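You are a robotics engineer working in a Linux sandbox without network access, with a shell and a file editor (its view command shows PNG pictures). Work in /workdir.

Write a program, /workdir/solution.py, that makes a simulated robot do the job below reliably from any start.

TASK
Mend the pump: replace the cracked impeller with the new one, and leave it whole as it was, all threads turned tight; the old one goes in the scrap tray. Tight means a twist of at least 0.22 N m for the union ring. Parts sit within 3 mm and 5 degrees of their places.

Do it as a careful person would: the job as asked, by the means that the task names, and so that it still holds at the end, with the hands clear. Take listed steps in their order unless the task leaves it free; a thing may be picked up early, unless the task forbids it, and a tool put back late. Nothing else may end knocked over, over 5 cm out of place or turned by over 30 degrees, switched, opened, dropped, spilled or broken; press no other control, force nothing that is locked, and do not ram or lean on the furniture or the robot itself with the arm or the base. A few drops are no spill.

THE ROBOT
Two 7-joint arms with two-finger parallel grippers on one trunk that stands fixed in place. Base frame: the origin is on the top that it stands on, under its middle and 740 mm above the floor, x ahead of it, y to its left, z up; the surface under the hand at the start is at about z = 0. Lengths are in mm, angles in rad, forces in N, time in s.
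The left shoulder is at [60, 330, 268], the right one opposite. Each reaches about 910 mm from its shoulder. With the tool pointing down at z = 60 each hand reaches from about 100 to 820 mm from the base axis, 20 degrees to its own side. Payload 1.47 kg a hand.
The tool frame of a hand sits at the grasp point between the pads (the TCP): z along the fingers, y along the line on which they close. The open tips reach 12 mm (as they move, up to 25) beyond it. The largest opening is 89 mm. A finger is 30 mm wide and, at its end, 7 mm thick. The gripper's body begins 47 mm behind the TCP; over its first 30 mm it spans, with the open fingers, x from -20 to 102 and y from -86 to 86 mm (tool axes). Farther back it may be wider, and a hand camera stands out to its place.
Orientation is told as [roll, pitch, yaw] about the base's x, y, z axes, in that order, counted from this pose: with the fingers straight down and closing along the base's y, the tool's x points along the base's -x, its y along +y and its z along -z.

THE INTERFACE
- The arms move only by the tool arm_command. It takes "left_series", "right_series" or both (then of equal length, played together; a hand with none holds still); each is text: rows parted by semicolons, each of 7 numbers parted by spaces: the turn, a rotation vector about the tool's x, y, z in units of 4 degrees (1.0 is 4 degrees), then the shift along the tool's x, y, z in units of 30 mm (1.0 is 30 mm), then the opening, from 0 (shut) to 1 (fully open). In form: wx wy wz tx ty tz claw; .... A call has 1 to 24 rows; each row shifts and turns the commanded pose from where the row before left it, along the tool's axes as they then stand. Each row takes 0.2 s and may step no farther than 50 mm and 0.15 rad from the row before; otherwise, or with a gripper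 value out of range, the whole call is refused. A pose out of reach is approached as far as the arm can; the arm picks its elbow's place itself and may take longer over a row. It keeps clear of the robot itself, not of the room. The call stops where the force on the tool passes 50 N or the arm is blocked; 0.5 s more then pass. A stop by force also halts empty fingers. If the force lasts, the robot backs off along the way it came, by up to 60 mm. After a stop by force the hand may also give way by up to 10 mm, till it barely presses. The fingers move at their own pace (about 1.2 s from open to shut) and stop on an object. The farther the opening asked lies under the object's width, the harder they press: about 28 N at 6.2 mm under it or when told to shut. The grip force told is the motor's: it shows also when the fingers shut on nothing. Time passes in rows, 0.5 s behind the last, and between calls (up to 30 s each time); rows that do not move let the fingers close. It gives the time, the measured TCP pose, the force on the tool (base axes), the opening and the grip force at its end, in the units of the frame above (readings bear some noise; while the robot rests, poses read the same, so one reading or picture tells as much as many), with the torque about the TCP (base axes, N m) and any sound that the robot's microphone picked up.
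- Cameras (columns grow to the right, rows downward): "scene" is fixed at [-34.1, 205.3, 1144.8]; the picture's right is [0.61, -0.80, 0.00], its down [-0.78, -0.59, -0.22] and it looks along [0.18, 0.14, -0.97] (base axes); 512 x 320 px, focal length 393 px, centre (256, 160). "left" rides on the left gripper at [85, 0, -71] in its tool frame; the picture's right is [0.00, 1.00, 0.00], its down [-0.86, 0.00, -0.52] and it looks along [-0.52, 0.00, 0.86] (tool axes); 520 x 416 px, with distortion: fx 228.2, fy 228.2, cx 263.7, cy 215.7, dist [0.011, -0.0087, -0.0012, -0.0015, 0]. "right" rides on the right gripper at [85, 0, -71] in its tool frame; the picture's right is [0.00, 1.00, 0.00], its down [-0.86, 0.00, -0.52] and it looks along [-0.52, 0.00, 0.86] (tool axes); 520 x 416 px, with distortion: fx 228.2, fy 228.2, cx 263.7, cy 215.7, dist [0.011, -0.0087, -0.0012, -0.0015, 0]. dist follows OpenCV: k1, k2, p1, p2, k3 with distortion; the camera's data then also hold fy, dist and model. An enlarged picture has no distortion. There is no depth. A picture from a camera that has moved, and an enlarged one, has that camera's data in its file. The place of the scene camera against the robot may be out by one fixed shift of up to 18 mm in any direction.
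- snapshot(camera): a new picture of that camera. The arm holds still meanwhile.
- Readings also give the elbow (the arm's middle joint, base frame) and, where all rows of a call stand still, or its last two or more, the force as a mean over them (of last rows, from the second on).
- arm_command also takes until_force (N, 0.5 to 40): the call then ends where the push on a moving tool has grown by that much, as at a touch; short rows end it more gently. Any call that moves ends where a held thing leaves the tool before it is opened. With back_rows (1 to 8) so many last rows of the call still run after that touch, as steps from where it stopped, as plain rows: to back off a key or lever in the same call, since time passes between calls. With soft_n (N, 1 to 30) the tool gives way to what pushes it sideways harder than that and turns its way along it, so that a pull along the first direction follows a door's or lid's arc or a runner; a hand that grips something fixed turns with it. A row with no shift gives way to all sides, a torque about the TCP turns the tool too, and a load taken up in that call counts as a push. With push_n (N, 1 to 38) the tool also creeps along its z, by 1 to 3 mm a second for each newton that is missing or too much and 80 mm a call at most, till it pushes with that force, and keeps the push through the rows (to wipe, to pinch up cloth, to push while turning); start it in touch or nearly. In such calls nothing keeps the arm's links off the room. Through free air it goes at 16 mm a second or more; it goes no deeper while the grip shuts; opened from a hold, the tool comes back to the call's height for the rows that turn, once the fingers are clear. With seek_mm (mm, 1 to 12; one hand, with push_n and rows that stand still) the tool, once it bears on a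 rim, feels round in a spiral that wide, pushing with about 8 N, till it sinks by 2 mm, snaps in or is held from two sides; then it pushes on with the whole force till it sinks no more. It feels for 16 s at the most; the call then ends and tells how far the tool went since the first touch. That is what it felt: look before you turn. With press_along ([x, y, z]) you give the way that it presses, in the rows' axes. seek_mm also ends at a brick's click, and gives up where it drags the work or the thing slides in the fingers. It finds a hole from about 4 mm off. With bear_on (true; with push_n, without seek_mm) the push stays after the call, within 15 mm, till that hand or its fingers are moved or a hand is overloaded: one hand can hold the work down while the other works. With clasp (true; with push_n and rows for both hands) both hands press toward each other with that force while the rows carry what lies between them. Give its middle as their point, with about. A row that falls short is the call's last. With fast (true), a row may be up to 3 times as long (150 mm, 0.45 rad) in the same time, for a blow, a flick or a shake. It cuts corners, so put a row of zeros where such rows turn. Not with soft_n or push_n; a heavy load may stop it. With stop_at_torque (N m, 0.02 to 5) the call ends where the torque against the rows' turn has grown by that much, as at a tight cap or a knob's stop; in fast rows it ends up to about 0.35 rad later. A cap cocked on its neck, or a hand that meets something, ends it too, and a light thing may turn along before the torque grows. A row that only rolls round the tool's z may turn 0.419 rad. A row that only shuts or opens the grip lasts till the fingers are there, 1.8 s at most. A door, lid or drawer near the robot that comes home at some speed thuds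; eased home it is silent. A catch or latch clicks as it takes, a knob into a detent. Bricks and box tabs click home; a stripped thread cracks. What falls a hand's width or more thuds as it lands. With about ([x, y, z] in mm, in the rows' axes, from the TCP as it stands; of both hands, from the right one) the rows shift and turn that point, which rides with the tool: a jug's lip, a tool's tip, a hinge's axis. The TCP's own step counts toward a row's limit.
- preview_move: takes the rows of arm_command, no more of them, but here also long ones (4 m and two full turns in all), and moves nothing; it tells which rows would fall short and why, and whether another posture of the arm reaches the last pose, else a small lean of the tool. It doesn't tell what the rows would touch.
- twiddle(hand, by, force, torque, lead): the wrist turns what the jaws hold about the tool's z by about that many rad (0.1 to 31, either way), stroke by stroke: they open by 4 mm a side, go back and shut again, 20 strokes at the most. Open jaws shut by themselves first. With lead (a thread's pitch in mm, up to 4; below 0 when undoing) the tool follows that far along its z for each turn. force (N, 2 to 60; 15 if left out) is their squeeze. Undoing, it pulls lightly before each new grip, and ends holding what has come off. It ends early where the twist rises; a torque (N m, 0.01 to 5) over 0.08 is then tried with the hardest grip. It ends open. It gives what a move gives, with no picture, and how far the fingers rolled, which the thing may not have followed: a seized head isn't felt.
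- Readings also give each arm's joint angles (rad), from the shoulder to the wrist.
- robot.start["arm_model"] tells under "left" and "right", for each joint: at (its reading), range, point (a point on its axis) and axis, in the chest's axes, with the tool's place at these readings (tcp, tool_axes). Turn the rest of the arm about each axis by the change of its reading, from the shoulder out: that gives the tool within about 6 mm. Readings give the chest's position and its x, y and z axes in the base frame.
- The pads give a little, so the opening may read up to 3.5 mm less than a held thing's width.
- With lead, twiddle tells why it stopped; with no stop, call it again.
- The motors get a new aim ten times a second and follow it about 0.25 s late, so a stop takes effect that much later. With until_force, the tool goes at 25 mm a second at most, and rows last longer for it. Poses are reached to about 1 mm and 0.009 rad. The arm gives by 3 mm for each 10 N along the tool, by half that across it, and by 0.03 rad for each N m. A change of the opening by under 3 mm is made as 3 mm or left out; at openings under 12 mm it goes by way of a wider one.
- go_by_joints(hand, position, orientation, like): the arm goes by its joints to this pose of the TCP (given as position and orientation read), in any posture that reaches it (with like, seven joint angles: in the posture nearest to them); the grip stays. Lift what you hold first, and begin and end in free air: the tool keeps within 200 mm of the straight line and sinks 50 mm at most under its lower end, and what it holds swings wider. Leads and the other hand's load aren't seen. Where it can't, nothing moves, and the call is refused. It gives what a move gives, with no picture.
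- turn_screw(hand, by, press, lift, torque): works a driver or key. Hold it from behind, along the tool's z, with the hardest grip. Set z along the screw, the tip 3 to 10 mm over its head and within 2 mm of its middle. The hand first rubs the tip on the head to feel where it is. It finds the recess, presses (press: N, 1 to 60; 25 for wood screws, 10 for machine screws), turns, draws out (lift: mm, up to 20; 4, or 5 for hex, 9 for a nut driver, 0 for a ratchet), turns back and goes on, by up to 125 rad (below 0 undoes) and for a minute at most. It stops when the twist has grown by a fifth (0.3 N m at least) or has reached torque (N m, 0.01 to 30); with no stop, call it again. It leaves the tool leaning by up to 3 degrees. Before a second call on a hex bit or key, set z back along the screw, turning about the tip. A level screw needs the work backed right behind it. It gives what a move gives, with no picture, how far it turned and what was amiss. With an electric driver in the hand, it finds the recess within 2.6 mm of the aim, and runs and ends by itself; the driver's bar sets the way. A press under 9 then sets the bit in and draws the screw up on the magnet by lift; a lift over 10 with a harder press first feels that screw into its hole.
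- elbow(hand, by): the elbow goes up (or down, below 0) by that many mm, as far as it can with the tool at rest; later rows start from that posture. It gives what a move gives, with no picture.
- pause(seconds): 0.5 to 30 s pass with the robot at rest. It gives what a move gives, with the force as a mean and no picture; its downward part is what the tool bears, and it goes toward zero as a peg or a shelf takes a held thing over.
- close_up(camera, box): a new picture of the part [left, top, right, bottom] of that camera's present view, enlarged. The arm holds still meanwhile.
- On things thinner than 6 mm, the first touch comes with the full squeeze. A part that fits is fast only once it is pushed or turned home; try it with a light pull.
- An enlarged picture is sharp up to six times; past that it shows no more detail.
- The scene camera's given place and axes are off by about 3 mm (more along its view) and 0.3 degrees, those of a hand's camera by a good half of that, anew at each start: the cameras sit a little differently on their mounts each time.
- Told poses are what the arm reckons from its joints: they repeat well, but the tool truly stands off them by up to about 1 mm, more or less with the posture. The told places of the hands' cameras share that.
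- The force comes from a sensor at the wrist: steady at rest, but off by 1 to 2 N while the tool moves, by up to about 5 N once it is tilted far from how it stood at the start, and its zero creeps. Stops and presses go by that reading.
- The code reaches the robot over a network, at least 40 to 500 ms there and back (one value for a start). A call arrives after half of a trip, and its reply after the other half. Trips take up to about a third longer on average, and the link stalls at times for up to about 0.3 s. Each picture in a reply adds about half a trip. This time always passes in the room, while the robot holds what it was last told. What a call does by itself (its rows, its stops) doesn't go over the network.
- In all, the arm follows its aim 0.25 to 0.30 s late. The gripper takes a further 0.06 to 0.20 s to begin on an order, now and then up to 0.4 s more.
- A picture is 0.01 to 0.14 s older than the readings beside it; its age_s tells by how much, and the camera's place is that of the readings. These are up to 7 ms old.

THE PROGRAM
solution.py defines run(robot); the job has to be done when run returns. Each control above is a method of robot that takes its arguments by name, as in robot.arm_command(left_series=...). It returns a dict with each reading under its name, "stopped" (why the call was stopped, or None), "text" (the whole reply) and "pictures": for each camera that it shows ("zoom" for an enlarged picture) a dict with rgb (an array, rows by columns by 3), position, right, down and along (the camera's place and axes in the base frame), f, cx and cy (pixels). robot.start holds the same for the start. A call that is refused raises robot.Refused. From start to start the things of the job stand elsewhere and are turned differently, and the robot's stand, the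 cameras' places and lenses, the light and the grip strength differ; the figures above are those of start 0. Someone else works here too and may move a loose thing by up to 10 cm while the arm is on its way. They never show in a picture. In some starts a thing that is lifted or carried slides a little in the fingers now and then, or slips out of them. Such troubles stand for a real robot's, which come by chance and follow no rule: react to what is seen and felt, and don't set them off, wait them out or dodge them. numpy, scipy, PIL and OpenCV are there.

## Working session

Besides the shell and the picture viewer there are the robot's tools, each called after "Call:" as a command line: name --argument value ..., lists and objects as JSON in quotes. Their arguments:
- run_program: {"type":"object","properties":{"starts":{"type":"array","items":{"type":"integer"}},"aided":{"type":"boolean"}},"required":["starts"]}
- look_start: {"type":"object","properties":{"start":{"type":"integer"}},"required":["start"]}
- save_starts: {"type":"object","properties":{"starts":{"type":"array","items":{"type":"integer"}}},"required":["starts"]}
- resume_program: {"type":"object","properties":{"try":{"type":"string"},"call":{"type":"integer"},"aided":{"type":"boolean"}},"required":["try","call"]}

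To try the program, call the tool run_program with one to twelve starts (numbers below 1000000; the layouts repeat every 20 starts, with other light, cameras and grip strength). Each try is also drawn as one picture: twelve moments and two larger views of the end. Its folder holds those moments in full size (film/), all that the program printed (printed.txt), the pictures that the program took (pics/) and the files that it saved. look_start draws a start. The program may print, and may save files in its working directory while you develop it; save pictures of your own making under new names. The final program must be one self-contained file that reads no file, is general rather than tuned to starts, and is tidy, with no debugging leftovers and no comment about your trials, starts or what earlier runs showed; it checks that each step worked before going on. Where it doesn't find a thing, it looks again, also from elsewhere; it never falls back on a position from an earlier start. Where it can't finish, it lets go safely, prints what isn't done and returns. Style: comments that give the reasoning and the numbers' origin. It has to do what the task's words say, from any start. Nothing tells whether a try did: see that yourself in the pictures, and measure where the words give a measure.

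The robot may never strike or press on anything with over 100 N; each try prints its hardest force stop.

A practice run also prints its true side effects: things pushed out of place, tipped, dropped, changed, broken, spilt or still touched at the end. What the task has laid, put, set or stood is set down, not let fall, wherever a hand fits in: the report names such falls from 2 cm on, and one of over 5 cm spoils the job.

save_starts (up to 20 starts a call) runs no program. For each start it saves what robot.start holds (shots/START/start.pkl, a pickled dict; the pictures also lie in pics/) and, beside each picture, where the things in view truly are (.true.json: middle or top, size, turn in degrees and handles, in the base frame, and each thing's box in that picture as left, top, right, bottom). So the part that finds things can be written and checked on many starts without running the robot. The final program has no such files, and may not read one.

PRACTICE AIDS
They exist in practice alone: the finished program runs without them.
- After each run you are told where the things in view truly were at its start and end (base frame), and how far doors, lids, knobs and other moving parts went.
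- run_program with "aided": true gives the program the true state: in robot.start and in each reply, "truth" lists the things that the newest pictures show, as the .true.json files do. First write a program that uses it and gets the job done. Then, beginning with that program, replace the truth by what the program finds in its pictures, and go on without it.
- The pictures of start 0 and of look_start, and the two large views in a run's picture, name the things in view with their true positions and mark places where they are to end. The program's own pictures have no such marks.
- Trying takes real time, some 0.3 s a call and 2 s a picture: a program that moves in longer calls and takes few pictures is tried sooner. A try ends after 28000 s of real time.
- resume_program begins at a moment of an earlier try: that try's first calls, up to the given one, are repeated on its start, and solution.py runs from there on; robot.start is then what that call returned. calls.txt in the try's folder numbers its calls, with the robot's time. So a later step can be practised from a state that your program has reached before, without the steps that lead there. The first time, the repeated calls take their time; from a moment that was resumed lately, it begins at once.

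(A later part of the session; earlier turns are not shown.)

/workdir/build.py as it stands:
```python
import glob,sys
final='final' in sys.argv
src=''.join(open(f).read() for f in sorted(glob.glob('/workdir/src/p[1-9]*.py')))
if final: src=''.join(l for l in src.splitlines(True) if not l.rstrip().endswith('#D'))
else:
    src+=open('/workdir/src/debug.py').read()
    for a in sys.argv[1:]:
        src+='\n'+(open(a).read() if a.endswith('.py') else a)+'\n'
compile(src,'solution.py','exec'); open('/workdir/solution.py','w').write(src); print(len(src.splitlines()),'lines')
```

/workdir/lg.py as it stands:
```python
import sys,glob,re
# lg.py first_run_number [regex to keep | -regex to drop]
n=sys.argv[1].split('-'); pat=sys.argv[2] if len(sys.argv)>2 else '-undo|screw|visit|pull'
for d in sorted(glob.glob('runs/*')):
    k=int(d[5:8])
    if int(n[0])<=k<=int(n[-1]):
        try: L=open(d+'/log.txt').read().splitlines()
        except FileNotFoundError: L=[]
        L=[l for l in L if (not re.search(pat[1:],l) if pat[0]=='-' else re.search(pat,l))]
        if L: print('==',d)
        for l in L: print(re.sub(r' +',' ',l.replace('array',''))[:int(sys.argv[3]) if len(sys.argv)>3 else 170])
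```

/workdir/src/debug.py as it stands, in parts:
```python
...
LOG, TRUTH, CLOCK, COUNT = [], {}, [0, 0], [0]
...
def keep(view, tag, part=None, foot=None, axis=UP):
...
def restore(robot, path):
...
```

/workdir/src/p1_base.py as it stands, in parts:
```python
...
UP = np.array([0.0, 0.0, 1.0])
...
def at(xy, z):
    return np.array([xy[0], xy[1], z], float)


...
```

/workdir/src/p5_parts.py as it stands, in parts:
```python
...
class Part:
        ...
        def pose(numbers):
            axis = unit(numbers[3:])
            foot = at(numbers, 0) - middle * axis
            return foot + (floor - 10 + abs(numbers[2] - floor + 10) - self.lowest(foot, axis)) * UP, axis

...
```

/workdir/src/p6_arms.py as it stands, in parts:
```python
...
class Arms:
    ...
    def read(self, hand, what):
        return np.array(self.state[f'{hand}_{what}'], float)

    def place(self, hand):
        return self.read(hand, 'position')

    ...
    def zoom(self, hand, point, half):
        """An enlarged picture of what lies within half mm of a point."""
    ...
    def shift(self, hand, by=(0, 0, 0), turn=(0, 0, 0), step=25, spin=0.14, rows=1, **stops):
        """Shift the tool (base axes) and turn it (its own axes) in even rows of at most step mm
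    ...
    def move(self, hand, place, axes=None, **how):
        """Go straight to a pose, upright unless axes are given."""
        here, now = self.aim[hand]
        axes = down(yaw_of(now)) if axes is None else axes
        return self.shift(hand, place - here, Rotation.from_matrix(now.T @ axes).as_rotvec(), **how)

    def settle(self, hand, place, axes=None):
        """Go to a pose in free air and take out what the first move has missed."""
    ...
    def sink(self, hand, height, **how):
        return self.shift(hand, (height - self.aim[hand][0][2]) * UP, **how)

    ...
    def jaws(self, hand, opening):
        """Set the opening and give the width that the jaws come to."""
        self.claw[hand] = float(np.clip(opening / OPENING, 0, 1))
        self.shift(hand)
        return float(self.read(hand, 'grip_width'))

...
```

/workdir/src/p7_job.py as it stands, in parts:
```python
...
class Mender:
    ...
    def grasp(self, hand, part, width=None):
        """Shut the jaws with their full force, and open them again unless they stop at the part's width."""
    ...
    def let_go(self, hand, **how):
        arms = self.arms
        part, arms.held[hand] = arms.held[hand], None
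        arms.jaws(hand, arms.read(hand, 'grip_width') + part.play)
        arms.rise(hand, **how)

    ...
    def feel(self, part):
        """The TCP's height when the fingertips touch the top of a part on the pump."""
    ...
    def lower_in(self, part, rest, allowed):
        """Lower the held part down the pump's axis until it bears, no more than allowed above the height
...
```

Call:
run_program --starts '[11,12,14,18,20,21,22,23,24,26,28,35]' --aided true

```text
start 11: the program ran to its end; ended at 496 s after 317 calls; force stops 0; side effects: none; picture: runs/027_start11/film.png
truly, at the start (base frame, mm): new impeller middle [290.0, -103.0, 24.0], turned -141.0 degrees; pump cover middle [290.0, 150.0, 133.0], turned -90.0 degrees; union ring middle [290.0, 150.0, 111.0], turned -90.0 degrees; scrap top [5.0, 610.0, 4.0], turned -91.0 degrees; leaflet middle [533.0, -106.0, 133.0], turned -88.0 degrees
truly, at the end (base frame, mm): pump cover middle [290.0, 150.0, 133.0], turned -81.0 degrees; union ring middle [290.0, 150.0, 111.0], turned -73.0 degrees; cracked impeller middle [8.0, 615.0, 28.0], turned 0.0 degrees; scrap top [5.0, 610.0, 4.0], turned -91.0 degrees; leaflet middle [533.0, -106.0, 133.0], turned -88.0 degrees
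The pump is mended and the cracked impeller is in the scrap tray.
calls 317 time 495.7

start 12: the program ran to its end; ended at 605 s after 323 calls; force stops 0; side effects: none; picture: runs/027_start12/film.png
truly, at the start (base frame, mm): new impeller middle [313.0, 430.0, 24.0], turned -3.0 degrees; pump cover middle [160.0, 200.0, 133.0], turned 90.0 degrees; union ring middle [160.0, 200.0, 111.0], turned 90.0 degrees; scrap top [445.0, -260.0, 4.0], turned 89.0 degrees
truly, at the end (base frame, mm): pump cover middle [161.0, 199.0, 133.0], turned 90.0 degrees; union ring middle [160.0, 200.0, 111.0], turned 67.0 degrees; cracked impeller middle [437.0, -236.0, 28.0], turned 162.0 degrees; scrap top [445.0, -260.0, 4.0], turned 89.0 degrees; leaflet middle [-144.0, 425.0, 133.0], turned 94.0 degrees
The pump is mended and the cracked impeller is in the scrap tray.
calls 323 time 604.5

start 14: the program ran to its end; ended at 621 s after 396 calls; force stops 0; side effects: none; picture: runs/027_start14/film.png
truly, at the start (base frame, mm): new impeller middle [222.0, 108.0, 24.0], turned -2.0 degrees; pump cover middle [290.0, 50.0, 133.0], turned -90.0 degrees; union ring middle [290.0, 50.0, 111.0], turned -90.0 degrees; scrap top [5.0, 510.0, 4.0], turned -91.0 degrees; leaflet middle [502.0, -109.0, 133.0], turned -90.0 degrees
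truly, at the end (base frame, mm): pump cover middle [290.0, 50.0, 133.0], turned 28.0 degrees; union ring middle [290.0, 50.0, 111.0], turned -87.0 degrees; cracked impeller middle [-5.0, 540.0, 28.0], turned 37.0 degrees; scrap top [5.0, 510.0, 4.0], turned -91.0 degrees; leaflet middle [502.0, -109.0, 133.0], turned -90.0 degrees
The cover has slipped out of the fingers.
The pump is mended and the cracked impeller is in the scrap tray.
calls 396 time 621.2

start 18: the program ran to its end; ended at 687 s after 436 calls; force stops 0; side effects: none; picture: runs/027_start18/film.png
truly, at the start (base frame, mm): new impeller middle [404.0, -38.0, 24.0], turned -24.0 degrees; pump cover middle [340.0, 50.0, 133.0], turned -90.0 degrees; union ring middle [340.0, 50.0, 111.0], turned -90.0 degrees; scrap top [55.0, 510.0, 4.0], turned -91.0 degrees; leaflet middle [574.0, -46.0, 133.0], turned -84.0 degrees
truly, at the end (base frame, mm): pump cover middle [340.0, 50.0, 133.0], turned -90.0 degrees; union ring middle [340.0, 50.0, 111.0], turned -99.0 degrees; cracked impeller middle [66.0, 536.0, 28.0], turned 129.0 degrees; scrap top [55.0, 510.0, 4.0], turned -91.0 degrees; leaflet middle [574.0, -46.0, 133.0], turned -84.0 degrees
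The cracked impeller has slipped out of the fingers.
The cracked impeller has slipped out of the fingers.
The cracked impeller has slipped out of the fingers.
The pump is mended and the cracked impeller is in the scrap tray.
calls 436 time 687.1

start 20: the program ran to its end; ended at 935 s after 501 calls; force stops 0; side effects: none; picture: runs/027_start20/film.png
truly, at the start (base frame, mm): new impeller middle [235.0, 33.0, 24.0], turned -63.0 degrees; pump cover middle [340.0, 150.0, 133.0], turned -90.0 degrees; union ring middle [340.0, 150.0, 111.0], turned -90.0 degrees; scrap top [55.0, 610.0, 4.0], turned -91.0 degrees; leaflet middle [601.0, 59.0, 133.0], turned -108.0 degrees
truly, at the end (base frame, mm): pump cover middle [340.0, 150.0, 133.0], turned -79.0 degrees; union ring middle [340.0, 150.0, 111.0], turned -92.0 degrees; cracked impeller middle [60.0, 616.0, 28.0], turned 14.0 degrees; scrap top [55.0, 610.0, 4.0], turned -91.0 degrees; leaflet middle [601.0, 59.0, 133.0], turned -108.0 degrees
The cover has slipped out of the fingers.
The pump is mended and the cracked impeller is in the scrap tray.
calls 501 time 935.0

start 21: the program ran to its end; ended at 759 s after 477 calls; force stops 0; side effects: none; picture: runs/027_start21/film.png
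truly, at the start (base frame, mm): new impeller middle [105.0, 12.0, 24.0], turned 66.0 degrees; pump cover middle [113.0, -99.0, 133.0], turned 135.0 degrees; union ring middle [113.0, -99.0, 111.0], turned 135.0 degrees; scrap top [640.0, -222.0, 4.0], turned 134.0 degrees
truly, at the end (base frame, mm): new impeller middle [113.0, -99.0, 103.0], turned 140.0 degrees; pump cover middle [113.0, -100.0, 133.0], turned 135.0 degrees; union ring middle [113.0, -99.0, 111.0], turned 138.0 degrees; cracked impeller middle [644.0, -227.0, 28.0], turned 42.0 degrees; scrap top [640.0, -222.0, 4.0], turned 134.0 degrees; leaflet middle [-236.0, -93.0, 133.0], turned 120.0 degrees
The cracked impeller has slipped out of the fingers.
The cracked impeller has slipped out of the fingers.
The cracked impeller has slipped out of the fingers.
The pump is mended and the cracked impeller is in the scrap tray.
calls 476 time 759.0

start 22: the program ran to its end; ended at 564 s after 350 calls; force stops 0; side effects: none; picture: runs/027_start22/film.png
truly, at the start (base frame, mm): new impeller middle [163.0, 258.0, 24.0], turned -104.0 degrees; pump cover middle [110.0, 150.0, 133.0], turned 90.0 degrees; union ring middle [110.0, 150.0, 111.0], turned 90.0 degrees; scrap top [395.0, -310.0, 4.0], turned 89.0 degrees
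truly, at the end (base frame, mm): new impeller middle [110.0, 150.0, 103.0], turned -138.0 degrees; pump cover middle [110.0, 149.0, 133.0], turned 90.0 degrees; union ring middle [110.0, 150.0, 111.0], turned 86.0 degrees; cracked impeller middle [396.0, -310.0, 28.0], turned 0.0 degrees; scrap top [395.0, -310.0, 4.0], turned 89.0 degrees; leaflet middle [-146.0, 346.0, 133.0], turned 101.0 degrees
The pump is mended and the cracked impeller is in the scrap tray.
calls 350 time 564.0

start 23: the program ran to its end; ended at 518 s after 347 calls; force stops 0; side effects: none; picture: runs/027_start23/film.png
truly, at the start (base frame, mm): new impeller middle [394.0, -24.0, 24.0], turned 93.0 degrees; pump cover middle [340.0, 100.0, 133.0], turned -90.0 degrees; union ring middle [340.0, 100.0, 111.0], turned -90.0 degrees; scrap top [55.0, 560.0, 4.0], turned -91.0 degrees; leaflet middle [630.0, -79.0, 133.0], turned -86.0 degrees
truly, at the end (base frame, mm): pump cover middle [340.0, 100.0, 133.0], turned -106.0 degrees; union ring middle [340.0, 100.0, 111.0], turned -77.0 degrees; cracked impeller middle [55.0, 563.0, 28.0], turned -18.0 degrees; scrap top [55.0, 560.0, 4.0], turned -91.0 degrees; leaflet middle [630.0, -79.0, 133.0], turned -86.0 degrees
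The pump is mended and the cracked impeller is in the scrap tray.
calls 347 time 518.1

start 24: the program ran to its end; ended at 553 s after 328 calls; force stops 0; side effects: none; picture: runs/027_start24/film.png
truly, at the start (base frame, mm): new impeller middle [172.0, 267.0, 24.0], turned 60.0 degrees; pump cover middle [260.0, 300.0, 133.0], turned 90.0 degrees; union ring middle [260.0, 300.0, 111.0], turned 90.0 degrees; scrap top [545.0, -160.0, 4.0], turned 89.0 degrees; leaflet middle [60.0, 633.0, 133.0], turned 88.0 degrees
truly, at the end (base frame, mm): new impeller middle [260.0, 301.0, 102.0], turned 44.0 degrees; pump cover middle [260.0, 300.0, 133.0], turned 90.0 degrees; union ring middle [260.0, 300.0, 111.0], turned 86.0 degrees; cracked impeller middle [552.0, -167.0, 28.0], turned 10.0 degrees; scrap top [545.0, -160.0, 4.0], turned 89.0 degrees; leaflet middle [60.0, 633.0, 133.0], turned 88.0 degrees
The pump is mended and the cracked impeller is in the scrap tray.
calls 328 time 552.5

start 26: the program ran to its end; ended at 767 s after 454 calls; force stops 0; side effects: none; picture: runs/027_start26/film.png
truly, at the start (base frame, mm): new impeller middle [66.0, 67.0, 24.0], turned -27.0 degrees; pump cover middle [113.0, -99.0, 133.0], turned 135.0 degrees; union ring middle [113.0, -99.0, 111.0], turned 135.0 degrees; scrap top [640.0, -222.0, 4.0], turned 134.0 degrees; scrap tray middle [640.0, -222.0, 12.0], turned 134.0 degrees
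truly, at the end (base frame, mm): new impeller middle [114.0, -98.0, 103.0], turned -49.0 degrees; pump cover middle [113.0, -99.0, 133.0], turned 114.0 degrees; union ring middle [113.0, -99.0, 111.0], turned 125.0 degrees; cracked impeller middle [638.0, -222.0, 28.0], turned -93.0 degrees; scrap top [640.0, -223.0, 4.0], turned 134.0 degrees; leaflet middle [-261.0, -65.0, 133.0], turned 123.0 degrees
The cracked impeller has slipped out of the fingers.
The pump is mended and the cracked impeller is in the scrap tray.
calls 454 time 766.7

start 28: the program ran to its end; ended at 696 s after 414 calls; force stops 0; side effects: none; picture: runs/027_start28/film.png
truly, at the start (base frame, mm): new impeller middle [138.0, 224.0, 24.0], turned -130.0 degrees; pump cover middle [10.0, 150.0, 133.0], turned 90.0 degrees; union ring middle [10.0, 150.0, 111.0], turned 90.0 degrees; scrap top [295.0, -310.0, 4.0], turned 89.0 degrees
truly, at the end (base frame, mm): pump cover middle [10.0, 149.0, 133.0], turned 90.0 degrees; union ring middle [10.0, 150.0, 111.0], turned 85.0 degrees; leaflet middle [-223.0, 332.0, 133.0], turned 108.0 degrees
The pump is mended and the cracked impeller is in the scrap tray.
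calls 395 time 696.3

start 35: the program ran to its end; ended at 493 s after 326 calls; force stops 0; side effects: none; picture: runs/027_start35/film.png
truly, at the start (base frame, mm): new impeller middle [186.0, -143.0, 24.0], turned -148.0 degrees; pump cover middle [113.0, -170.0, 133.0], turned 135.0 degrees; union ring middle [113.0, -170.0, 111.0], turned 135.0 degrees; scrap top [640.0, -293.0, 4.0], turned 134.0 degrees
truly, at the end (base frame, mm): new impeller middle [113.0, -170.0, 102.0], turned -31.0 degrees; pump cover middle [114.0, -170.0, 133.0], turned 136.0 degrees; union ring middle [113.0, -170.0, 111.0], turned 119.0 degrees; cracked impeller middle [645.0, -294.0, 28.0], turned 61.0 degrees; scrap top [640.0, -293.0, 4.0], turned 134.0 degrees; leaflet middle [-233.0, -216.0, 133.0], turned 124.0 degrees
The pump is mended and the cracked impeller is in the scrap tray.
calls 326 time 492.6
```

```bash
cd /workdir && python lg.py 27 'pushed|press|sits new|feel (new|crack)| over ' 110 | grep -v 'feel cover' | awk '/==/{printf "\n%s\n",$0; next} /over \[|over [0-9]/{printf "%s/%s ", $4, $7; next} {print}' | cut -c1-160
```

```text
== runs/027_start11
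127 200 feel cracked impeller 150.50 -0.50
173 272 pushed -0.40 [-3.5 4.7 31.8]
181 284 feel new impeller 150.90 -0.10
188 292 feel new impeller 150.60 -0.40
189 293 sits new impeller 0.10
0.39/-0.25 
== runs/027_start12
135 258 feel cracked impeller 150.40 -0.60
191 357 pushed -0.50 [-4.7 5.4 35.8]
197 369 feel new impeller 150.60 -0.40
204 379 feel new impeller 150.60 -0.40
205 381 sits new impeller 0.20
0.39/0.64] 
== runs/027_start14
129 202 feel cracked impeller 150.30 -0.70
182 280 pushed -1.60 [-4.5 6.6 34. ]
190 292 feel new impeller 150.60 -0.40
197 300 feel new impeller 150.50 -0.50
198 301 sits new impeller 0.20
0.68/0.46] 
== runs/027_start18
128 206 feel cracked impeller 150.50 -0.50
310 486 pushed -0.30 [-2. 3.2 30.5]
317 496 feel new impeller 151.00 0.00
324 505 feel new impeller 151.00 0.00
325 506 sits new impeller 0.50
1.29/0.1 3.19/0.38] 5.08/0.77] 
== runs/027_start20
129 240 feel cracked impeller 150.30 -0.70
179 328 pushed -0.10 [-7.1 4.9 35.6]
187 342 feel new impeller 151.10 0.10
188 343 press
196 357 feel new impeller 151.40 0.40
197 358 sits new impeller 1.10
1.02/0.61] 
== runs/027_start21
132 204 feel cracked impeller 150.20 -0.80
339 526 pushed -0.40 [-3.6 -2.4 32.2]
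347 538 feel new impeller 151.30 0.30
348 539 press
356 550 feel new impeller 151.50 0.50
357 551 sits new impeller 1.30
2.11/-0.04] 3.83/0.26] 6.23/0.08] 8.01/0.63] 
== runs/027_start22
126 199 feel cracked impeller 150.10 -0.90
210 338 pushed -0.40 [-1.1 -5.9 32.8]
218 349 feel new impeller 151.50 0.50
219 350 press
227 361 feel new impeller 151.30 0.30
228 362 sits new impeller 1.20
1.24/0.22] 3.07/0.37] 5.48/-0.02 
== runs/027_start23
127 196 feel cracked impeller 150.40 -0.60
180 271 pushed -0.20 [-3.3 2.3 31.1]
188 282 feel new impeller 150.90 -0.10
194 290 feel new impeller 151.00 0.00
195 290 sits new impeller 0.60
1.13/0.35] 3.71/-0.23 
== runs/027_start24
129 222 feel cracked impeller 150.60 -0.40
195 328 pushed -0.40 [-4. -9.9 33.1]
203 341 feel new impeller 151.20 0.20
204 342 press
210 351 feel new impeller 151.10 0.10
211 352 sits new impeller 0.50
0.95/0.28] 3.07/0.55] 
== runs/027_start26
129 220 feel cracked impeller 150.50 -0.50
287 479 pushed 0.00 [-2.1 -7.3 36.2]
295 491 feel new impeller 151.60 0.60
296 492 press
304 505 feel new impeller 151.50 0.50
305 506 sits new impeller 1.00
1.71/0.28] 3.77/0.14] 5.89/0.51] 
== runs/027_start28
129 229 feel cracked impeller 150.40 -0.60
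261 459 pushed -0.10 [ 0.6 -6.1 30.9]
269 471 feel new impeller 151.50 0.50
270 472 press
278 485 feel new impeller 151.60 0.60
279 486 sits new impeller 1.20
1.18/0.36] 2.96/0.62] 
== runs/027_start35
131 202 feel cracked impeller 150.60 -0.40
182 276 pushed -1.20 [-5.4 -5.5 35.3]
188 286 feel new impeller 150.80 -0.20
193 293 feel new impeller 150.80 -0.20
194 293 sits new impeller 0.20
2.11/0.01] 4.69/0.13] 6.81/-0.15] 8.98/0.65 10.88/-0.37] 13.11/1.01] 
```

```bash
cd /workdir && for s in 18 21; do echo == $s; grep -v 'undo\|screw\|visit\|make way\| over ' runs/027_start$s/log.txt | sed 's/array//g; s/  */ /g' | cut -c1-200 | sed -n '12,70p'; done
```

```text
== 18
128 206 feel cracked impeller 150.50 -0.50
134 218 pull [339.5 50. 183.1] [ 0.1 -0.1 -0.1] None
138 224 > arm_command ['heard: thud', 'stopped in row 4 (left hand): the held thing left the tool; the commanded pose is now the measured one']
138 224 LOST cracked impeller [374.9 228.5]
160 253 locate cracked impeller [640. 350. 20.] [631.25 345.98 -0.72] [0.03 0.06 1. ] low -1.46 ov 0.95 (([-0.02, 0.34]), 0) k03l
164 260 measure cracked impeller [631.8 347.63] 0.95 off (([-0.2 , 0.63]), 0) k07m
175 276 > arm_command ['stopped in row 4 (left hand): the held thing left the tool; the commanded pose is now the measured one']
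175 276 LOST cracked impeller [453.5 523.7]
196 304 locate cracked impeller [405. 525. 20.] [432.69 514.24 10.12] [-0.9 0.33 0.27] low -0.96 ov 0.90 (([0.98, 0.23]), 76) k08l
196 304 stand up cracked impeller 106 1.58 left [386.68 531.18 40.91] z [ 0. 0. -1.] w 14 tilt, left, lean [74.49 0.49 74. ] 55.45
203 321 approach [0.72 0.62 0.79] [ 0.3 -0.1 0.4]
215 338 > arm_command ['heard: thud', 'stopped in row 6 (left hand): the held thing left the tool; the commanded pose is now the measured one']
215 338 LOST cracked impeller [459.6 381. ]
237 367 locate cracked impeller [495. 400. 20.] [512.21 421.92 10.08] [-0.63 -0.73 0.26] low -1.02 ov 0.88 (([1.14, 0.33]), 76) k12l
237 367 stand up cracked impeller 125 1.56 left [476.66 380.44 37.2 ] z [ 0.17 0.2 -0.97] w 14 tilt, left, lean [74.84 0.16 60. ] 59.56
246 390 approach [-0.16 0.16 0.3 ] [0.4 0.2 0.4]
255 402 ground [380. 235.] 0 0 305 true (([-24.03, -0.27, -5.69]), 2)
258 409 set down cracked impeller [ 0.6 0.6 -0.06] [ 0.1 -0.4 0.4]
265 419 measure cracked impeller [372.83 226.77] 0.94 off (([0.83, 0.77]), 0) k16m
267 420 measure cracked impeller [372.28 226.61] 0.95 off (([0.28, 0.61]), 0) k17m
284 443 ground [ 65.5 535. ] 50 50 69 true (([1.04, 0.39, 0.61]), 0)
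287 450 set down cracked impeller [0.1 0.4 0.3] [ 0.1 -0.5 0.6]
295 463 measure new impeller [404.67 -37.86] 0.84 off (([0.67, 0.14]), 0) k18m
304 475 in hand (([-0.07, 0.48, 0. ]), 1)
309 484 lower new impeller [ 0.74 -0.34 12.5 ] [ 0.6 -0.4 -0.5]
310 486 pushed -0.30 [-2. 3.2 30.5]
317 496 feel new impeller 151.00 0.00
324 505 feel new impeller 151.00 0.00
325 506 sits new impeller 0.50
330 512 measure cover [170.87 -29.47] 0.90 off (([0.87, 0.53]), 0) k19m
342 528 in hand (([-0.03, 0.21, 0.2 ]), 1)
346 535 lower cover [ 0.24 -0.04 0.3 ] [ 0. -0.3 0.4]
351 544 feel cover 184.40 -0.60
352 545 sits cover 0.00
357 552 measure union ring [ 304.74 -134.9 ] 0.95 off (([-0.26, 0.1 ]), 0) k20m
367 566 in hand (([0.54, 0.53, 0.6 ]), 0)
371 574 lower union ring [0.04 0.06 0.9 ] [ 0.6 -0.9 0.4]
432 680 feel union ring 144.20 0.20
433 681 sits union ring -0.40
== 21
132 204 feel cracked impeller 150.20 -0.80
140 218 pull [113.2 -98.6 183.8] [ 0.1 0.1 -0.2] None
151 233 > arm_command ['stopped in row 6 (right hand): the held thing left the tool; the commanded pose is now the measured one']
151 233 LOST cracked impeller [ 568.3 -144.5]
174 265 locate cracked impeller [520. -65. 20.] [528.55 -92.65 10.24] [-0.27 0.93 0.24] low -0.92 ov 0.87 (([ 0.08, -1.28]), 76) k03l
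174 265 stand up cracked impeller 173 1.58 right [514.85 -45.3 39.97] z [ 0. 0. -1.] w 14 tilt, left, lean [75.99 0.01 76. ] 54.80
181 284 approach [-0.55 -0.6 -0.47] [ 0.5 -0.1 0.4]
183 287 > arm_command ['stopped in row 6 (right hand): the held thing left the tool; the commanded pose is now the measured one']
183 287 LOST cracked impeller [514. -45.7]
204 314 locate cracked impeller [515. -45. 20.] [524.37 -72.64 10.53] [-0.38 0.9 0.23] low -0.66 ov 0.86 (([ 1.23, -1.14]), 76) k07l
204 314 stand up cracked impeller 171 1.58 right [505.04 -27.16 38.5 ] z [ 0. 0. -1.] w 14 tilt, left, lean [76.71 0.71 76. ] 54.70
211 332 approach [-0.24 1.06 1.2 ] [0.5 0.1 0.3]
223 350 ground [115. 140.] 0 0 305 true (([-26.8 , -0.56, -11.2 ]), 1)
226 357 set down cracked impeller [-1.1 0.2 1. ] [-0.1 0.9 1.6]
234 369 measure cracked impeller [ 99.76 135.27] 0.97 off (([0.76, 0.27]), 0) k11m
236 370 measure cracked impeller [ 99.58 135.25] 0.97 off (([0.58, 0.25]), 0) k12m
241 377 > arm_command ['stopped in row 6 (right hand): the held thing left the tool; the commanded pose is now the measured one']
241 377 LOST cracked impeller [100.1 135.3]
259 402 locate cracked impeller [ 55. 180. 20.] [ 73.83 159.55 1.26] [-0.58 0.75 0.31] low -9.66 ov 0.85 (([-1. , 1.67]), 76) k13l
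259 402 stand up cracked impeller 90 1.53 right [ 43.23 190.37 41.42] z [ 0.13 0.4 -0.91] w 14 tilt, left, lean [71.74 2.74 84. ] 51.73
268 425 approach [-0.13 0.83 0.38] [0.7 0. 0. ]
273 432 refused it found no way there; nothing moved
284 444 ground [115. 140.] 0 0 305 true (([-29.41, 0.37, -15.06]), 7)
287 450 set down cracked impeller [-0.4 0.2 4.67] [0.2 1. 1.3]
295 461 measure cracked impeller [102.03 137.48] 0.96 off (([ 1.03, -0.52]), 0) k14m
297 462 measure cracked impeller [102.01 137.54] 0.96 off (([ 1.01, -0.46]), 0) k15m
312 484 ground [ 643.75 -226.25] 58 58 71 true (([-0.67, 0.45, 0.2 ]), 1)
315 491 set down cracked impeller [ 0.85 -1.35 0.7 ] [0.6 0.4 0.7]
322 501 measure new impeller [105.31 11.02] 0.95 off (([ 0.31, -0.98]), 0) k16m
333 516 in hand (([ 0.26, -0.4 , -0.5 ]), 1)
338 524 lower new impeller [ 0.6 -0.4 13.7] [0.7 0.4 0.4]
339 526 pushed -0.40 [-3.6 -2.4 32.2]
347 538 feel new impeller 151.30 0.30
348 539 press
356 550 feel new impeller 151.50 0.50
357 551 sits new impeller 1.30
362 557 measure cover [230.13 50.11] 0.94 off (([0.13, 0.11]), 0) k17m
375 573 in hand (([ 0.05, -0.1 , 0.2 ]), 1)
380 580 lower cover [-0.3 0.5 4. ] [0.6 0. 0.6]
381 597 > arm_command ['the right tool went since the first touch: [0.3, -2.2, -3.5]']
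381 597 sought cover [ 0.2 -1. 0.1] [0.9 1.2 6.6]
388 608 feel cover 184.30 -0.70
389 609 sits cover 0.00
394 616 measure union ring [300.26 -74.07] 0.94 off (([ 0.26, -0.07]), 0) k18m
405 630 in hand (([ 0.15, -0.12, 0.1 ]), 0)
408 637 lower union ring [-0.3 0.1 0.3] [0.5 0.3 0.7]
472 752 feel union ring 144.40 0.40
473 753 sits union ring 0.10
```

```bash
cd /workdir && awk '$1>=337 && $1<=357' runs/027_start21/trace.txt | sed 's/ q .*//' | cut -c1-190; echo; awk '$1>=131 && $1<=141' runs/027_start21/trace.txt | sed 's/ q .*//' | cut -c1-190; grep -h -A0 ' over ' runs/027_start35/log.txt runs/027_start22/log.txt runs/027_start11/log.txt runs/027_start23/log.txt; tail -24 runs/027_start11/trace.txt | head -14| sed 's/ q .*//' | cut -c1-190
```

```text
337 519.3 arm r n1 [0.0 0.3 0.1 | -0.4 0.3 0.3]  p 114.4 -99.5 189.2 o 0.3 0.4 -90.1 F 0.3 0.1 -0.3 T -0.01 0.07 -0.02 w 14.0 g 28
338 524.3 arm r n24 [0.0 0.0 0.0 | -0.3 -0.2 46.6] {'until_force': 4} p 114.1 -99.4 150.7 o 0.3 0.4 -90.1 F 0.7 0.4 0.4 T -0.01 0.11 -0.01 w 14.0 g 28
339 526.5 arm r n8 [0.0 0.0 0.0 | 0.0 0.0 0.0] {'push_n': 37, 'soft_n': 6} p 114.2 -97.1 136.6 o 0.0 1.5 -90.4 F -3.6 -2.4 32.2 T 0.01 0.25 -0.03 w 14.0 g 28
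340 528.6 arm r n1 [0.0 0.0 0.0 | 0.0 0.0 0.0]  p 114.1 -97.3 136.8 o 0.0 1.4 -90.4 F 0.3 0.1 0.9 T -0.04 0.08 0.00 w 33.6 g 0
341 529.6 arm r n2 [0.0 0.0 0.0 | 0.9 0.0 -34.6]  p 112.7 -102.5 155.9 o -0.1 0.4 -89.8 F 0.5 0.3 0.1 T -0.04 0.10 -0.01 w 33.6 g 0
342 530.5 arm r n1 [0.0 0.0 0.0 | 0.1 -0.0 -16.1]  p 112.4 -102.2 172.7 o -0.1 0.4 -89.9 F 0.4 0.2 0.1 T -0.02 0.09 -0.01 w 33.6 g 0
343 531.9 arm r n1 [0.0 0.0 0.0 | 0.0 0.0 0.0]  p 112.3 -102.3 172.4 o -0.1 0.4 -89.9 F 0.4 0.2 0.2 T -0.02 0.08 -0.01 w 0.0 g 23
344 532.8 arm r n1 [-0.1 -0.4 -0.0 | 3.5 0.8 3.0]  p 113.6 -98.1 168.5 o 0.0 -0.2 -89.9 F 0.4 0.1 0.0 T 0.00 0.08 -0.01 w 0.0 g 23
345 533.6 arm r n1 [-0.0 0.2 -0.1 | -0.9 -0.1 -0.5]  p 112.7 -99.3 169.9 o 0.0 -0.1 -89.9 F 0.4 0.2 0.0 T -0.02 0.07 -0.01 w 0.0 g 22
346 534.4 arm r n1 [-0.0 0.1 -0.1 | 0.3 0.8 0.9]  p 114.1 -99.1 168.7 o 0.0 -0.1 -89.9 F 0.5 0.0 0.2 T 0.00 0.09 -0.01 w 0.0 g 23
347 537.9 arm r n16 [0.0 0.0 0.0 | 0.0 0.0 23.7] {'until_force': 3} p 114.1 -98.6 151.3 o 0.0 -0.1 -89.9 F 0.8 -0.2 0.7 T -0.03 0.14 -0.01 w 0.0 g 23
348 538.7 arm r n1 [0.0 0.0 0.0 | -0.0 0.0 -5.0]  p 114.3 -98.8 156.3 o 0.0 -0.1 -89.8 F 0.6 0.0 -0.1 T 0.01 0.11 -0.02 w 0.0 g 23
349 539.5 arm r n1 [0.0 0.0 0.0 | 0.0 0.0 5.0]  p 114.2 -99.3 151.7 o 0.0 -0.1 -89.9 F 0.6 0.2 0.0 T -0.01 0.11 -0.01 w 0.0 g 23
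350 542.6 arm r n12 [0.0 0.0 0.0 | 0.0 0.0 0.0] {'push_n': 38} p 114.3 -98.4 151.0 o -0.3 0.1 -90.0 F -3.9 -18.1 38.9 T -0.47 0.25 0.03 w 0.0 g 22
351 543.4 arm r n1 [0.0 0.0 0.0 | 0.0 -0.1 -21.0]  p 114.4 -99.0 157.3 o 0.2 0.3 -90.0 F 0.5 0.1 -0.1 T 0.00 0.10 -0.01 w 0.0 g 23
352 544.2 arm r n1 [0.0 0.0 0.0 | 0.0 0.0 0.0]  p 114.4 -98.9 157.5 o 0.2 0.3 -90.0 F 0.4 0.0 -0.2 T 0.01 0.08 -0.01 w 0.0 g 22
353 545.1 arm r n1 [0.2 -0.3 0.0 | 0.1 -0.9 -11.7]  p 112.9 -98.9 169.2 o -0.3 0.2 -90.0 F 0.5 0.1 -0.2 T -0.01 0.09 -0.01 w 0.0 g 23
354 546.0 arm r n1 [-0.3 -0.2 0.0 | -0.1 0.6 0.2]  p 113.0 -98.8 169.0 o 0.3 -0.2 -90.0 F 0.5 0.0 -0.1 T 0.02 0.09 -0.02 w 0.0 g 22
355 546.9 arm r n1 [0.3 0.2 0.0 | -0.2 0.5 0.0]  p 114.6 -99.5 169.3 o -0.3 0.2 -90.0 F 0.5 0.1 -0.2 T 0.00 0.09 -0.01 w 0.0 g 23
356 550.5 arm r n17 [0.0 0.0 0.0 | -0.1 0.1 24.3] {'until_force': 3} p 114.4 -98.9 151.5 o -0.3 0.1 -90.0 F 0.3 -0.2 0.8 T -0.01 0.10 -0.01 w 0.0 g 23
357 551.3 arm r n1 [0.0 0.0 0.0 | 0.0 -0.0 -5.0]  p 114.1 -99.5 156.9 o -0.3 0.2 -90.0 F 0.4 0.2 0.2 T -0.03 0.08 -0.02 w 0.0 g 23

131 200.9 arm r n1 [0.2 -0.3 -0.0 | 0.2 0.7 -0.2]  p 114.1 -98.9 170.1 o 0.2 0.3 -89.9 F 0.0 0.3 0.0 T -0.04 0.00 -0.01 w 0.0 g 22
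132 204.5 arm r n17 [0.0 0.0 0.0 | -0.1 -0.1 25.1] {'until_force': 3} p 113.8 -99.7 150.2 o 0.2 0.2 -89.9 F 0.3 -0.2 0.9 T -0.01 0.04 0.00 w 0.0 g 23
133 205.4 arm r n1 [0.0 0.0 0.0 | 0.0 0.0 -5.0]  p 114.1 -99.2 155.2 o 0.2 0.4 -89.9 F 0.5 0.0 0.3 T 0.01 0.07 -0.01 w 0.0 g 22
134 206.8 arm r n1 [0.0 0.0 0.0 | 0.0 0.0 0.0]  p 114.0 -99.3 154.9 o 0.0 0.0 -89.9 F 0.2 -0.2 0.2 T 0.04 0.03 0.00 w 33.9 g 0
135 207.7 arm r n1 [0.2 -0.2 0.0 | 0.7 -0.3 0.0]  p 113.6 -98.4 154.9 o 0.0 0.0 -89.9 F 0.0 -0.1 0.2 T 0.03 0.01 -0.01 w 33.9 g 0
136 208.5 arm r n1 [0.0 0.0 0.0 | -0.6 -0.1 -0.3]  p 114.0 -99.3 155.9 o 0.0 0.1 -89.9 F 0.1 -0.2 0.1 T 0.03 0.02 -0.01 w 33.9 g 0
137 209.3 arm r n1 [0.0 -0.1 0.0 | 0.3 -0.5 0.7]  p 113.1 -99.4 154.7 o 0.0 0.0 -89.9 F 0.2 0.0 0.2 T 0.00 0.03 -0.01 w 33.9 g 0
138 211.0 arm r n5 [0.0 0.0 0.0 | 0.0 0.0 17.7] {'until_force': 6} p 112.9 -99.1 137.4 o 0.0 0.0 -89.9 F 0.2 -0.1 0.1 T 0.01 0.03 -0.01 w 33.9 g 0
139 212.6 arm r n1 [0.0 0.0 0.0 | 0.0 0.0 0.0]  p 113.1 -99.1 137.5 o 0.3 -0.5 -89.9 F 1.8 -0.6 0.7 T 0.01 0.01 -0.01 w 14.0 g 28
140 217.8 arm r n23 [0.0 0.0 0.0 | 0.0 0.0 -46.0]  p 113.2 -98.6 183.8 o -0.2 -0.4 -89.8 F 0.1 0.1 -0.2 T -0.01 0.01 -0.01 w 14.0 g 28
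141 219.2 arm r n2 [0.3 -0.5 -0.0 | 0.6 -0.3 -21.9]  p 113.0 -98.2 205.3 o -0.5 -1.0 -89.8 F 0.2 0.1 -0.4 T -0.02 0.03 -0.01 w 14.0 g 28
310   469 over 2.11 [-0.25  0.03  0.01] 57.2
311   470 over 4.69 [0.16 0.07 0.13] 57.2
312   471 over 6.81 [-0.77 -0.19 -0.15] 57.2
313   472 over 8.98 [ 0.86  0.65 -0.3 ] 56.8
314   473 over 10.88 [-0.6   0.04 -0.37] 56.8
315   474 over 13.11 [-0.46 -0.04  1.01] 56.8
--
337   545 over 1.24 [-0.01 -0.02  0.22] 58.0
338   546 over 3.07 [0.07 0.03 0.37] 58.0
339   547 over 5.48 [ 0.02 -0.02  0.58] 58.0
--
306   479 over 0.39 [ 0.26 -0.25  0.57] 57.5
--
335   500 over 1.13 [-0.01  0.23  0.35] 57.1
336   501 over 3.71 [ 0.19 -0.23  0.52] 57.1
294 457.4 arm l n6 [0.0 0.0 -90.0 | 0.0 0.0 0.0]  p 289.3 149.3 125.8 o 0.7 0.8 135.2 F 0.3 0.1 -0.6 T -0.01 0.04 0.00 w 72.4 g 0
295 458.8 arm l n1 [0.0 0.0 0.0 | 0.0 0.0 0.0]  p 290.0 150.4 126.1 o 0.6 0.8 135.2 F 2.2 3.2 -0.2 T 0.03 0.00 -0.01 w 57.2 g 28
296 463.1 arm l n16 [0.0 0.0 90.0 | 0.0 0.0 0.6] {'stop_at_torque': 0.15} p 290.1 149.8 125.2 o -0.1 0.8 45.4 F 4.8 2.1 -0.7 T 0.21 0.19 -0.02 w 57.2 g 28
297 464.7 arm l n1 [0.0 0.0 0.0 | 0.0 0.0 0.0]  p 290.1 149.8 125.1 o -0.1 0.8 45.4 F 0.4 0.1 -0.7 T 0.00 0.05 0.00 w 73.2 g 0
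298 466.5 arm l n6 [0.0 0.0 -90.0 | 0.0 0.0 0.0]  p 289.4 149.0 125.8 o 1.0 0.6 135.5 F 0.2 -0.1 -0.6 T 0.02 0.03 0.01 w 73.2 g 0
299 467.4 arm l n1 [0.0 0.0 0.0 | 0.0 -0.5 0.0]  p 289.4 148.9 125.9 o 1.0 0.6 135.2 F 0.2 0.1 -0.6 T 0.00 0.02 0.00 w 73.2 g 0
300 468.8 arm l n1 [0.0 0.0 0.0 | 0.0 0.0 0.0]  p 290.4 149.7 126.3 o 0.9 0.7 135.2 F 0.8 0.4 0.1 T 0.37 -0.27 -0.04 w 57.2 g 28
301 472.6 arm l n16 [0.0 0.0 90.0 | 0.0 0.0 0.6] {'stop_at_torque': 0.15} p 289.9 149.8 125.7 o -0.4 0.7 51.3 F 2.4 0.3 -0.5 T 0.00 0.11 -0.40 w 56.7 g 28
302 474.2 arm l n1 [0.0 0.0 0.0 | 0.0 0.0 0.0]  p 289.9 149.8 125.6 o -0.4 0.7 52.4 F 0.1 -0.1 -0.6 T 0.02 0.02 0.00 w 73.2 g 0
303 475.8 arm l n5 [0.0 0.0 -84.0 | 0.0 -0.0 -0.3]  p 289.6 149.7 126.1 o 0.5 0.7 136.4 F 0.2 0.1 -0.6 T 0.00 0.03 0.00 w 73.2 g 0
304 476.7 arm l n1 [0.6 -0.5 0.0 | -0.0 -0.3 -0.0]  p 290.5 150.0 126.3 o 0.4 0.2 136.3 F 0.0 0.1 -0.8 T -0.01 0.00 0.00 w 73.2 g 0
305 478.1 arm l n1 [0.0 0.0 0.0 | 0.0 0.0 0.0]  p 290.5 149.5 126.5 o 0.2 -0.2 136.3 F -0.2 -1.5 -0.6 T -0.04 -0.01 -0.26 w 57.5 g 28
306 479.1 arm l n2 [0.0 0.0 2.3 | 0.0 0.0 0.0]  p 290.4 149.6 126.5 o 0.2 -0.1 134.9 F 0.1 -4.6 -0.5 T 0.26 -0.25 0.57 w 57.5 g 28
307 480.3 arm l n1 [0.0 0.0 0.0 | 0.0 0.0 0.0]  p 290.5 150.2 126.3 o 0.2 -0.1 133.9 F 0.3 0.1 -0.6 T 0.00 0.03 0.00 w 72.9 g 0
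```

```bash
cd /workdir && ls runs/027_start21/cp_* runs/027_start35/cp_* && cat > src/x_fit.py <<'EOF'
def run(robot):
    m = restore(robot, CP); a = m.arms; hand = m.hand; new = m.new
    def profile(tag, step, n, until):
        out = []
        for i in range(n):
            rows = '0 0 %s' % 0
            a.shift(hand, step * UP, rows=2)
            z, f = a.place(hand)[2] - new.seat - new.grip, a.read(hand, 'wrist_force')[2]
            out.append(f'{z:.1f}:{f:.0f}')
            if until(z, f): break
        print(tag, ' '.join(out))
    m.lower_in(new, new.seat, 17)
    a.shift(hand, rows=8, push_n=37, soft_n=6)
    m.let_go(hand, height=m.old.top + 21)
    print('high', m.feel(new) - m.old.top)
    a.jaws(hand, new.opening); a.settle(hand, at(m.pump, m.old.top + 5)); a.sink(hand, new.seat + new.grip + 1, step=4); m.grasp(hand, new)
    profile('pull', 1, 24, lambda z, f: z > 5)
    profile('push', -1, 20, lambda z, f: z < 3)
    profile('pull', 1, 24, lambda z, f: z > 5)
    profile('push', -0.7, 40, lambda z, f: f > 40)
    a.jaws(hand, new.opening); a.aim[hand] = a.pose(hand)
    print('high', m.feel(new) - m.old.top)
    a.jaws(hand, new.opening); a.settle(hand, at(m.pump, m.old.top + 5)); a.sink(hand, new.seat + new.grip + 1, step=4); m.grasp(hand, new)
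    profile('pull', 1, 24, lambda z, f: z > 5)
EOF
python build.py src/x_fit.py "CP='/workdir/runs/027_start21/cp_held_new*'"
```

```text
runs/027_start21/cp_held_cov_113.gz
runs/027_start21/cp_held_cov_368.gz
runs/027_start21/cp_held_cra_140.gz
runs/027_start21/cp_held_cra_303.gz
runs/027_start21/cp_held_new_327.gz
runs/027_start21/cp_held_uni_400.gz
runs/027_start21/cp_held_uni_89.gz
runs/027_start35/cp_held_cov_116.gz
runs/027_start35/cp_held_cov_205.gz
runs/027_start35/cp_held_cra_139.gz
runs/027_start35/cp_held_new_170.gz
runs/027_start35/cp_held_uni_237.gz
runs/027_start35/cp_held_uni_87.gz
1598 lines
```

Call:
resume_program --try "027_start21" --call 327 --aided true

```text
start 21: the program ran to its end; ended at 653 s after 127 calls; force stops 0; side effects: hb impeller is still touched; picture: runs/028_start21/film.png
truly, at the start (base frame, mm): new impeller middle [105.0, 12.0, 24.0], turned 66.0 degrees; pump cover middle [113.0, -99.0, 133.0], turned 135.0 degrees; union ring middle [113.0, -99.0, 111.0], turned 135.0 degrees; scrap top [640.0, -222.0, 4.0], turned 134.0 degrees
truly, at the end (base frame, mm): new impeller middle [113.0, -98.0, 108.0], turned 147.0 degrees; pump cover middle [230.0, 50.0, 27.0], turned 165.0 degrees; union ring middle [300.0, -74.0, 9.0], turned -143.0 degrees; cracked impeller middle [644.0, -226.0, 28.0], turned 40.0 degrees; scrap top [640.0, -222.0, 4.0], turned 134.0 degrees; leaflet middle [-236.0, -93.0, 133.0], turned 120.0 degrees
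high 1.200000000000017
pull 1.1:-3 1.1:-6 1.3:-9 2.0:-10 2.7:-10 4.2:-13 5.0:-13 6.0:-14
push 6.0:-9 6.0:-8 6.1:-7 6.0:-1 6.2:5 6.2:8 6.1:7 6.1:10 5.7:11 5.6:14 4.7:14 4.3:15 4.3:19 4.3:21 4.1:24 3.8:24 3.3:25 2.9:26
pull 2.5:26 2.3:22 2.2:19 2.2:16 2.2:14 2.2:11 2.2:8 2.2:6 2.2:3 2.2:0 2.2:-2 2.3:-4 2.5:-6 2.6:-8 2.8:-10 2.8:-10 2.8:-11 4.4:-13 6.1:-14
push 6.2:-13 6.2:-10 6.2:-8 6.2:-6 6.2:-3 6.2:-3 6.2:-1 6.0:1 5.8:4 5.8:4 5.8:6 5.7:8 5.7:10 5.6:10 5.5:12 5.4:14 5.2:17 5.1:17 4.7:18 4.7:20 4.8:22 4.6:24 4.5:24 4.3:27 3.9:30 3.7:29 3.4:32 3.2:32 3.0:35 2.7:36 2.2:38 1.9:38 1.7:41
high 3.6000000000000227
pull 2.2:0 2.2:-3 2.2:-6 2.2:-10 2.2:-12 2.7:-13 3.4:-14 5.3:-14
```

```bash
cd /workdir && cat > src/x_fit.py <<'EOF'
def run(robot):
    m = restore(robot, CP); a = m.arms; hand = m.hand; new = m.new
    def state(tag): print(tag, (a.place(hand) - at(m.pump, new.seat + new.grip)).round(1), a.read(hand, 'wrist_force'), a.read(hand, 'wrist_torque'))
    def regrip():
        a.jaws(hand, new.opening); a.settle(hand, at(m.pump, m.old.top + 5)); a.sink(hand, new.seat + new.grip + 1, step=4); m.grasp(hand, new)
    def high():
        a.jaws(hand, new.opening); a.aim[hand] = a.pose(hand); print('   high', round(m.feel(new) - m.old.top, 1))
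    m.lower_in(new, new.seat, 17)
    for i, how in enumerate([dict(rows=8, push_n=37, soft_n=6), dict(rows=8, push_n=37, soft_n=2), dict(rows=8, push_n=37), dict(rows=12, push_n=25, soft_n=3),
                dict(rows=10, push_n=37, soft_n=3, turn=0.4 * UP), dict(rows=10, push_n=25, turn=-0.4 * UP), dict(rows=16, push_n=37, soft_n=3)]):
        if i:
            regrip(); a.shift(hand, 15 * UP, step=2); a.jaws(hand, new.opening); a.aim[hand] = a.pose(hand); m.grasp(hand, new); state('   out')
        a.shift(hand, **how); state(how); a.held[hand] = None; high()
EOF
python build.py src/x_fit.py "CP='/workdir/runs/027_start21/cp_held_new*'"
```

```text
1587 lines
```

Call:
resume_program --try "027_start21" --call 327 --aided true

```text
start 21: the program ran to its end; ended at 692 s after 122 calls; force stops 0; side effects: none; picture: runs/029_start21/film.png
truly, at the start (base frame, mm): new impeller middle [105.0, 12.0, 24.0], turned 66.0 degrees; pump cover middle [113.0, -99.0, 133.0], turned 135.0 degrees; union ring middle [113.0, -99.0, 111.0], turned 135.0 degrees; scrap top [640.0, -222.0, 4.0], turned 134.0 degrees
truly, at the end (base frame, mm): new impeller middle [114.0, -97.0, 103.0], turned 142.0 degrees; pump cover middle [230.0, 50.0, 27.0], turned 165.0 degrees; union ring middle [300.0, -74.0, 9.0], turned -143.0 degrees; cracked impeller middle [644.0, -226.0, 28.0], turned 40.0 degrees; scrap top [640.0, -222.0, 4.0], turned 134.0 degrees; leaflet middle [-236.0, -93.0, 133.0], turned 120.0 degrees
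{'rows': 8, 'push_n': 37, 'soft_n': 6} [ 0.7  3.1 -0.2] [ 0.5 -4.7 32.2] [-0.04  0.09 -0.06]
   high 1.5
   out [ 0.4  1.5 21.8] [0.9 0.1 0.1] [ 0.01  0.1  -0.01]
{'rows': 8, 'push_n': 37, 'soft_n': 2} [ 1.2  5.9 -0.1] [-3.2 -0.1 26.5] [ 0.09  0.14 -0.1 ]
   high 1.4
   out [-0.9 -0.4 12.5] [0. 0. 0.] [ 0.    0.09 -0.01]
{'rows': 8, 'push_n': 37} [ 0.3  0.6 -0.3] [ -2.5 -15.3  38.4] [-0.28  0.24  0.  ]
   high 1.4
   out [-0.4  0.7 21.5] [ 0.4  0.1 -0.1] [-0.01  0.12 -0.01]
{'rows': 12, 'push_n': 25, 'soft_n': 3} [0.8 3.7 7.9] [ 0.2 -3.7 26.2] [-0.07  0.17  0.01]
   high 1.3
   out [-1.2 -0.5 14.5] [ 0.3 -0.1  0. ] [ 0.03  0.15 -0.01]
{'rows': 10, 'push_n': 37, 'soft_n': 3, 'turn': array([0. , 0. , 0.4])} [ 0.2 -0.3 -0.6] [-1.4 -3.5 34.6] [0.11 0.13 0.09]
   high 1.2
   out [ 0.   0.  20.5] [0.6 0.1 0.1] [ 0.    0.1  -0.02]
{'rows': 10, 'push_n': 25, 'turn': array([-0. , -0. , -0.4])} [0.2 3.  6. ] [-4.5 -2.3 22.7] [-0.11  0.26 -0.11]
   high 0.0
   out [-0.1  0.1 13.8] [ 0.2 -0.3 -0.1] [0.04 0.06 0.01]
{'rows': 16, 'push_n': 37, 'soft_n': 3} [ 0.7  2.5 -0.2] [-1.2 -0.4 35.7] [0.09 0.12 0.01]
   high 1.4
```

```bash
cd /workdir && cat > src/x_fit.py <<'EOF'
def run(robot):
    m = restore(robot, CP); a = m.arms; hand = m.hand; new = m.new
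    def state(tag): print(tag, (a.place(hand) - at(m.pump, new.seat + new.grip)).round(1), a.read(hand, 'wrist_force'), a.read(hand, 'wrist_torque'))
    def regrip():
        a.jaws(hand, new.opening); a.settle(hand, at(m.pump, m.old.top + 5)); a.sink(hand, new.seat + new.grip + 1, step=4); m.grasp(hand, new)
    def high():
        a.jaws(hand, new.opening); a.aim[hand] = a.pose(hand); h = round(m.feel(new) - m.old.top, 1); a.jaws(hand, 60); a.move(hand, at(m.pump, 175))
        keep(a.zoom(hand, at(m.pump, 112), 30), 'z'); t = TRUTH['new impeller']; print('   high', h, {k: t[k] for k in ('centre', 'tilt', 'yaw', 'foot_top_z', 'size')})
    m.lower_in(new, new.seat, 17)
    a.shift(hand, rows=8, push_n=37, soft_n=6); state('push'); a.held[hand] = None; high()
    print(TRUTH['new impeller'])
    regrip(); state('gripped'); a.shift(hand, rows=10, push_n=20, turn=0.6 * UP); state('twisted'); high()
    regrip(); state('gripped'); a.shift(hand, rows=10, push_n=20, turn=0.6 * UP); state('twisted'); high()
    a.jaws(hand, 17); a.settle(hand, at(m.pump, m.old.top + 5)); a.sink(hand, new.seat + 31 + 20, step=2, until_force=3); state('on vanes')
    a.shift(hand, rows=12, push_n=38); state('pressed'); a.shift(hand, 25 * UP); high()
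EOF
python build.py src/x_fit.py "CP='/workdir/runs/027_start21/cp_held_new*'"
```

```text
1589 lines
```

Call:
resume_program --try "027_start21" --call 327 --aided true

```text
start 21: the program ran to its end; ended at 609 s after 75 calls; force stops 0; side effects: none; picture: runs/030_start21/film.png
truly, at the start (base frame, mm): new impeller middle [105.0, 12.0, 24.0], turned 66.0 degrees; pump cover middle [113.0, -99.0, 133.0], turned 135.0 degrees; union ring middle [113.0, -99.0, 111.0], turned 135.0 degrees; scrap top [640.0, -222.0, 4.0], turned 134.0 degrees
truly, at the end (base frame, mm): new impeller middle [114.0, -98.0, 102.0], turned 100.0 degrees; pump cover middle [230.0, 50.0, 27.0], turned 165.0 degrees; union ring middle [300.0, -74.0, 9.0], turned -143.0 degrees; cracked impeller middle [644.0, -226.0, 28.0], turned 40.0 degrees; scrap top [640.0, -222.0, 4.0], turned 134.0 degrees; leaflet middle [-236.0, -93.0, 133.0], turned 120.0 degrees
push [ 0.7  2.2 -0.2] [-1.8 -5.2 33.6] [-0.02  0.21  0.01]
   high 0.8 {'centre': [114.0, -98.0, 103.0], 'tilt': 4, 'yaw': 142.0, 'foot_top_z': [77.0, 128.0], 'size': [32.0, 32.0, 48.0]}
{'name': 'new impeller', 'centre': [114.0, -98.0, 103.0], 'size': [32.0, 32.0, 48.0], 'yaw': 142.0, 'tilt': 4, 'foot_top_z': [77.0, 128.0]}
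gripped [-0.3  0.5  1. ] [0.5 0.  0.3] [0.01 0.1  0.  ]
twisted [ 0.2  2.1 -0.1] [-0.4 -8.1 19.3] [-0.06  0.08  0.14]
   high 1.2 {'centre': [113.0, -98.0, 103.0], 'tilt': 5, 'yaw': 122.0, 'foot_top_z': [77.0, 129.0], 'size': [32.0, 32.0, 48.0]}
gripped [ 0.  -0.1  0.8] [0.2 0.1 0.4] [ 0.01  0.13 -0.01]
twisted [ 0.3  0.8 -0.7] [-2.8 -6.3 19.3] [-0.17  0.05  0.09]
   high 1.2 {'centre': [114.0, -98.0, 103.0], 'tilt': 4, 'yaw': 99.0, 'foot_top_z': [77.0, 128.0], 'size': [32.0, 32.0, 48.0]}
on vanes [-0.2  0.3 -0.1] [ 0.4 -0.5  0.9] [-0.05  0.1  -0.01]
pressed [-0.6  1.6 -4.4] [ -7.8 -12.8  34.8] [-0.42  0.11  0.04]
   high 0.9 {'centre': [114.0, -98.0, 102.0], 'tilt': 3, 'yaw': 100.0, 'foot_top_z': [78.0, 127.0], 'size': [32.0, 32.0, 48.0]}
```

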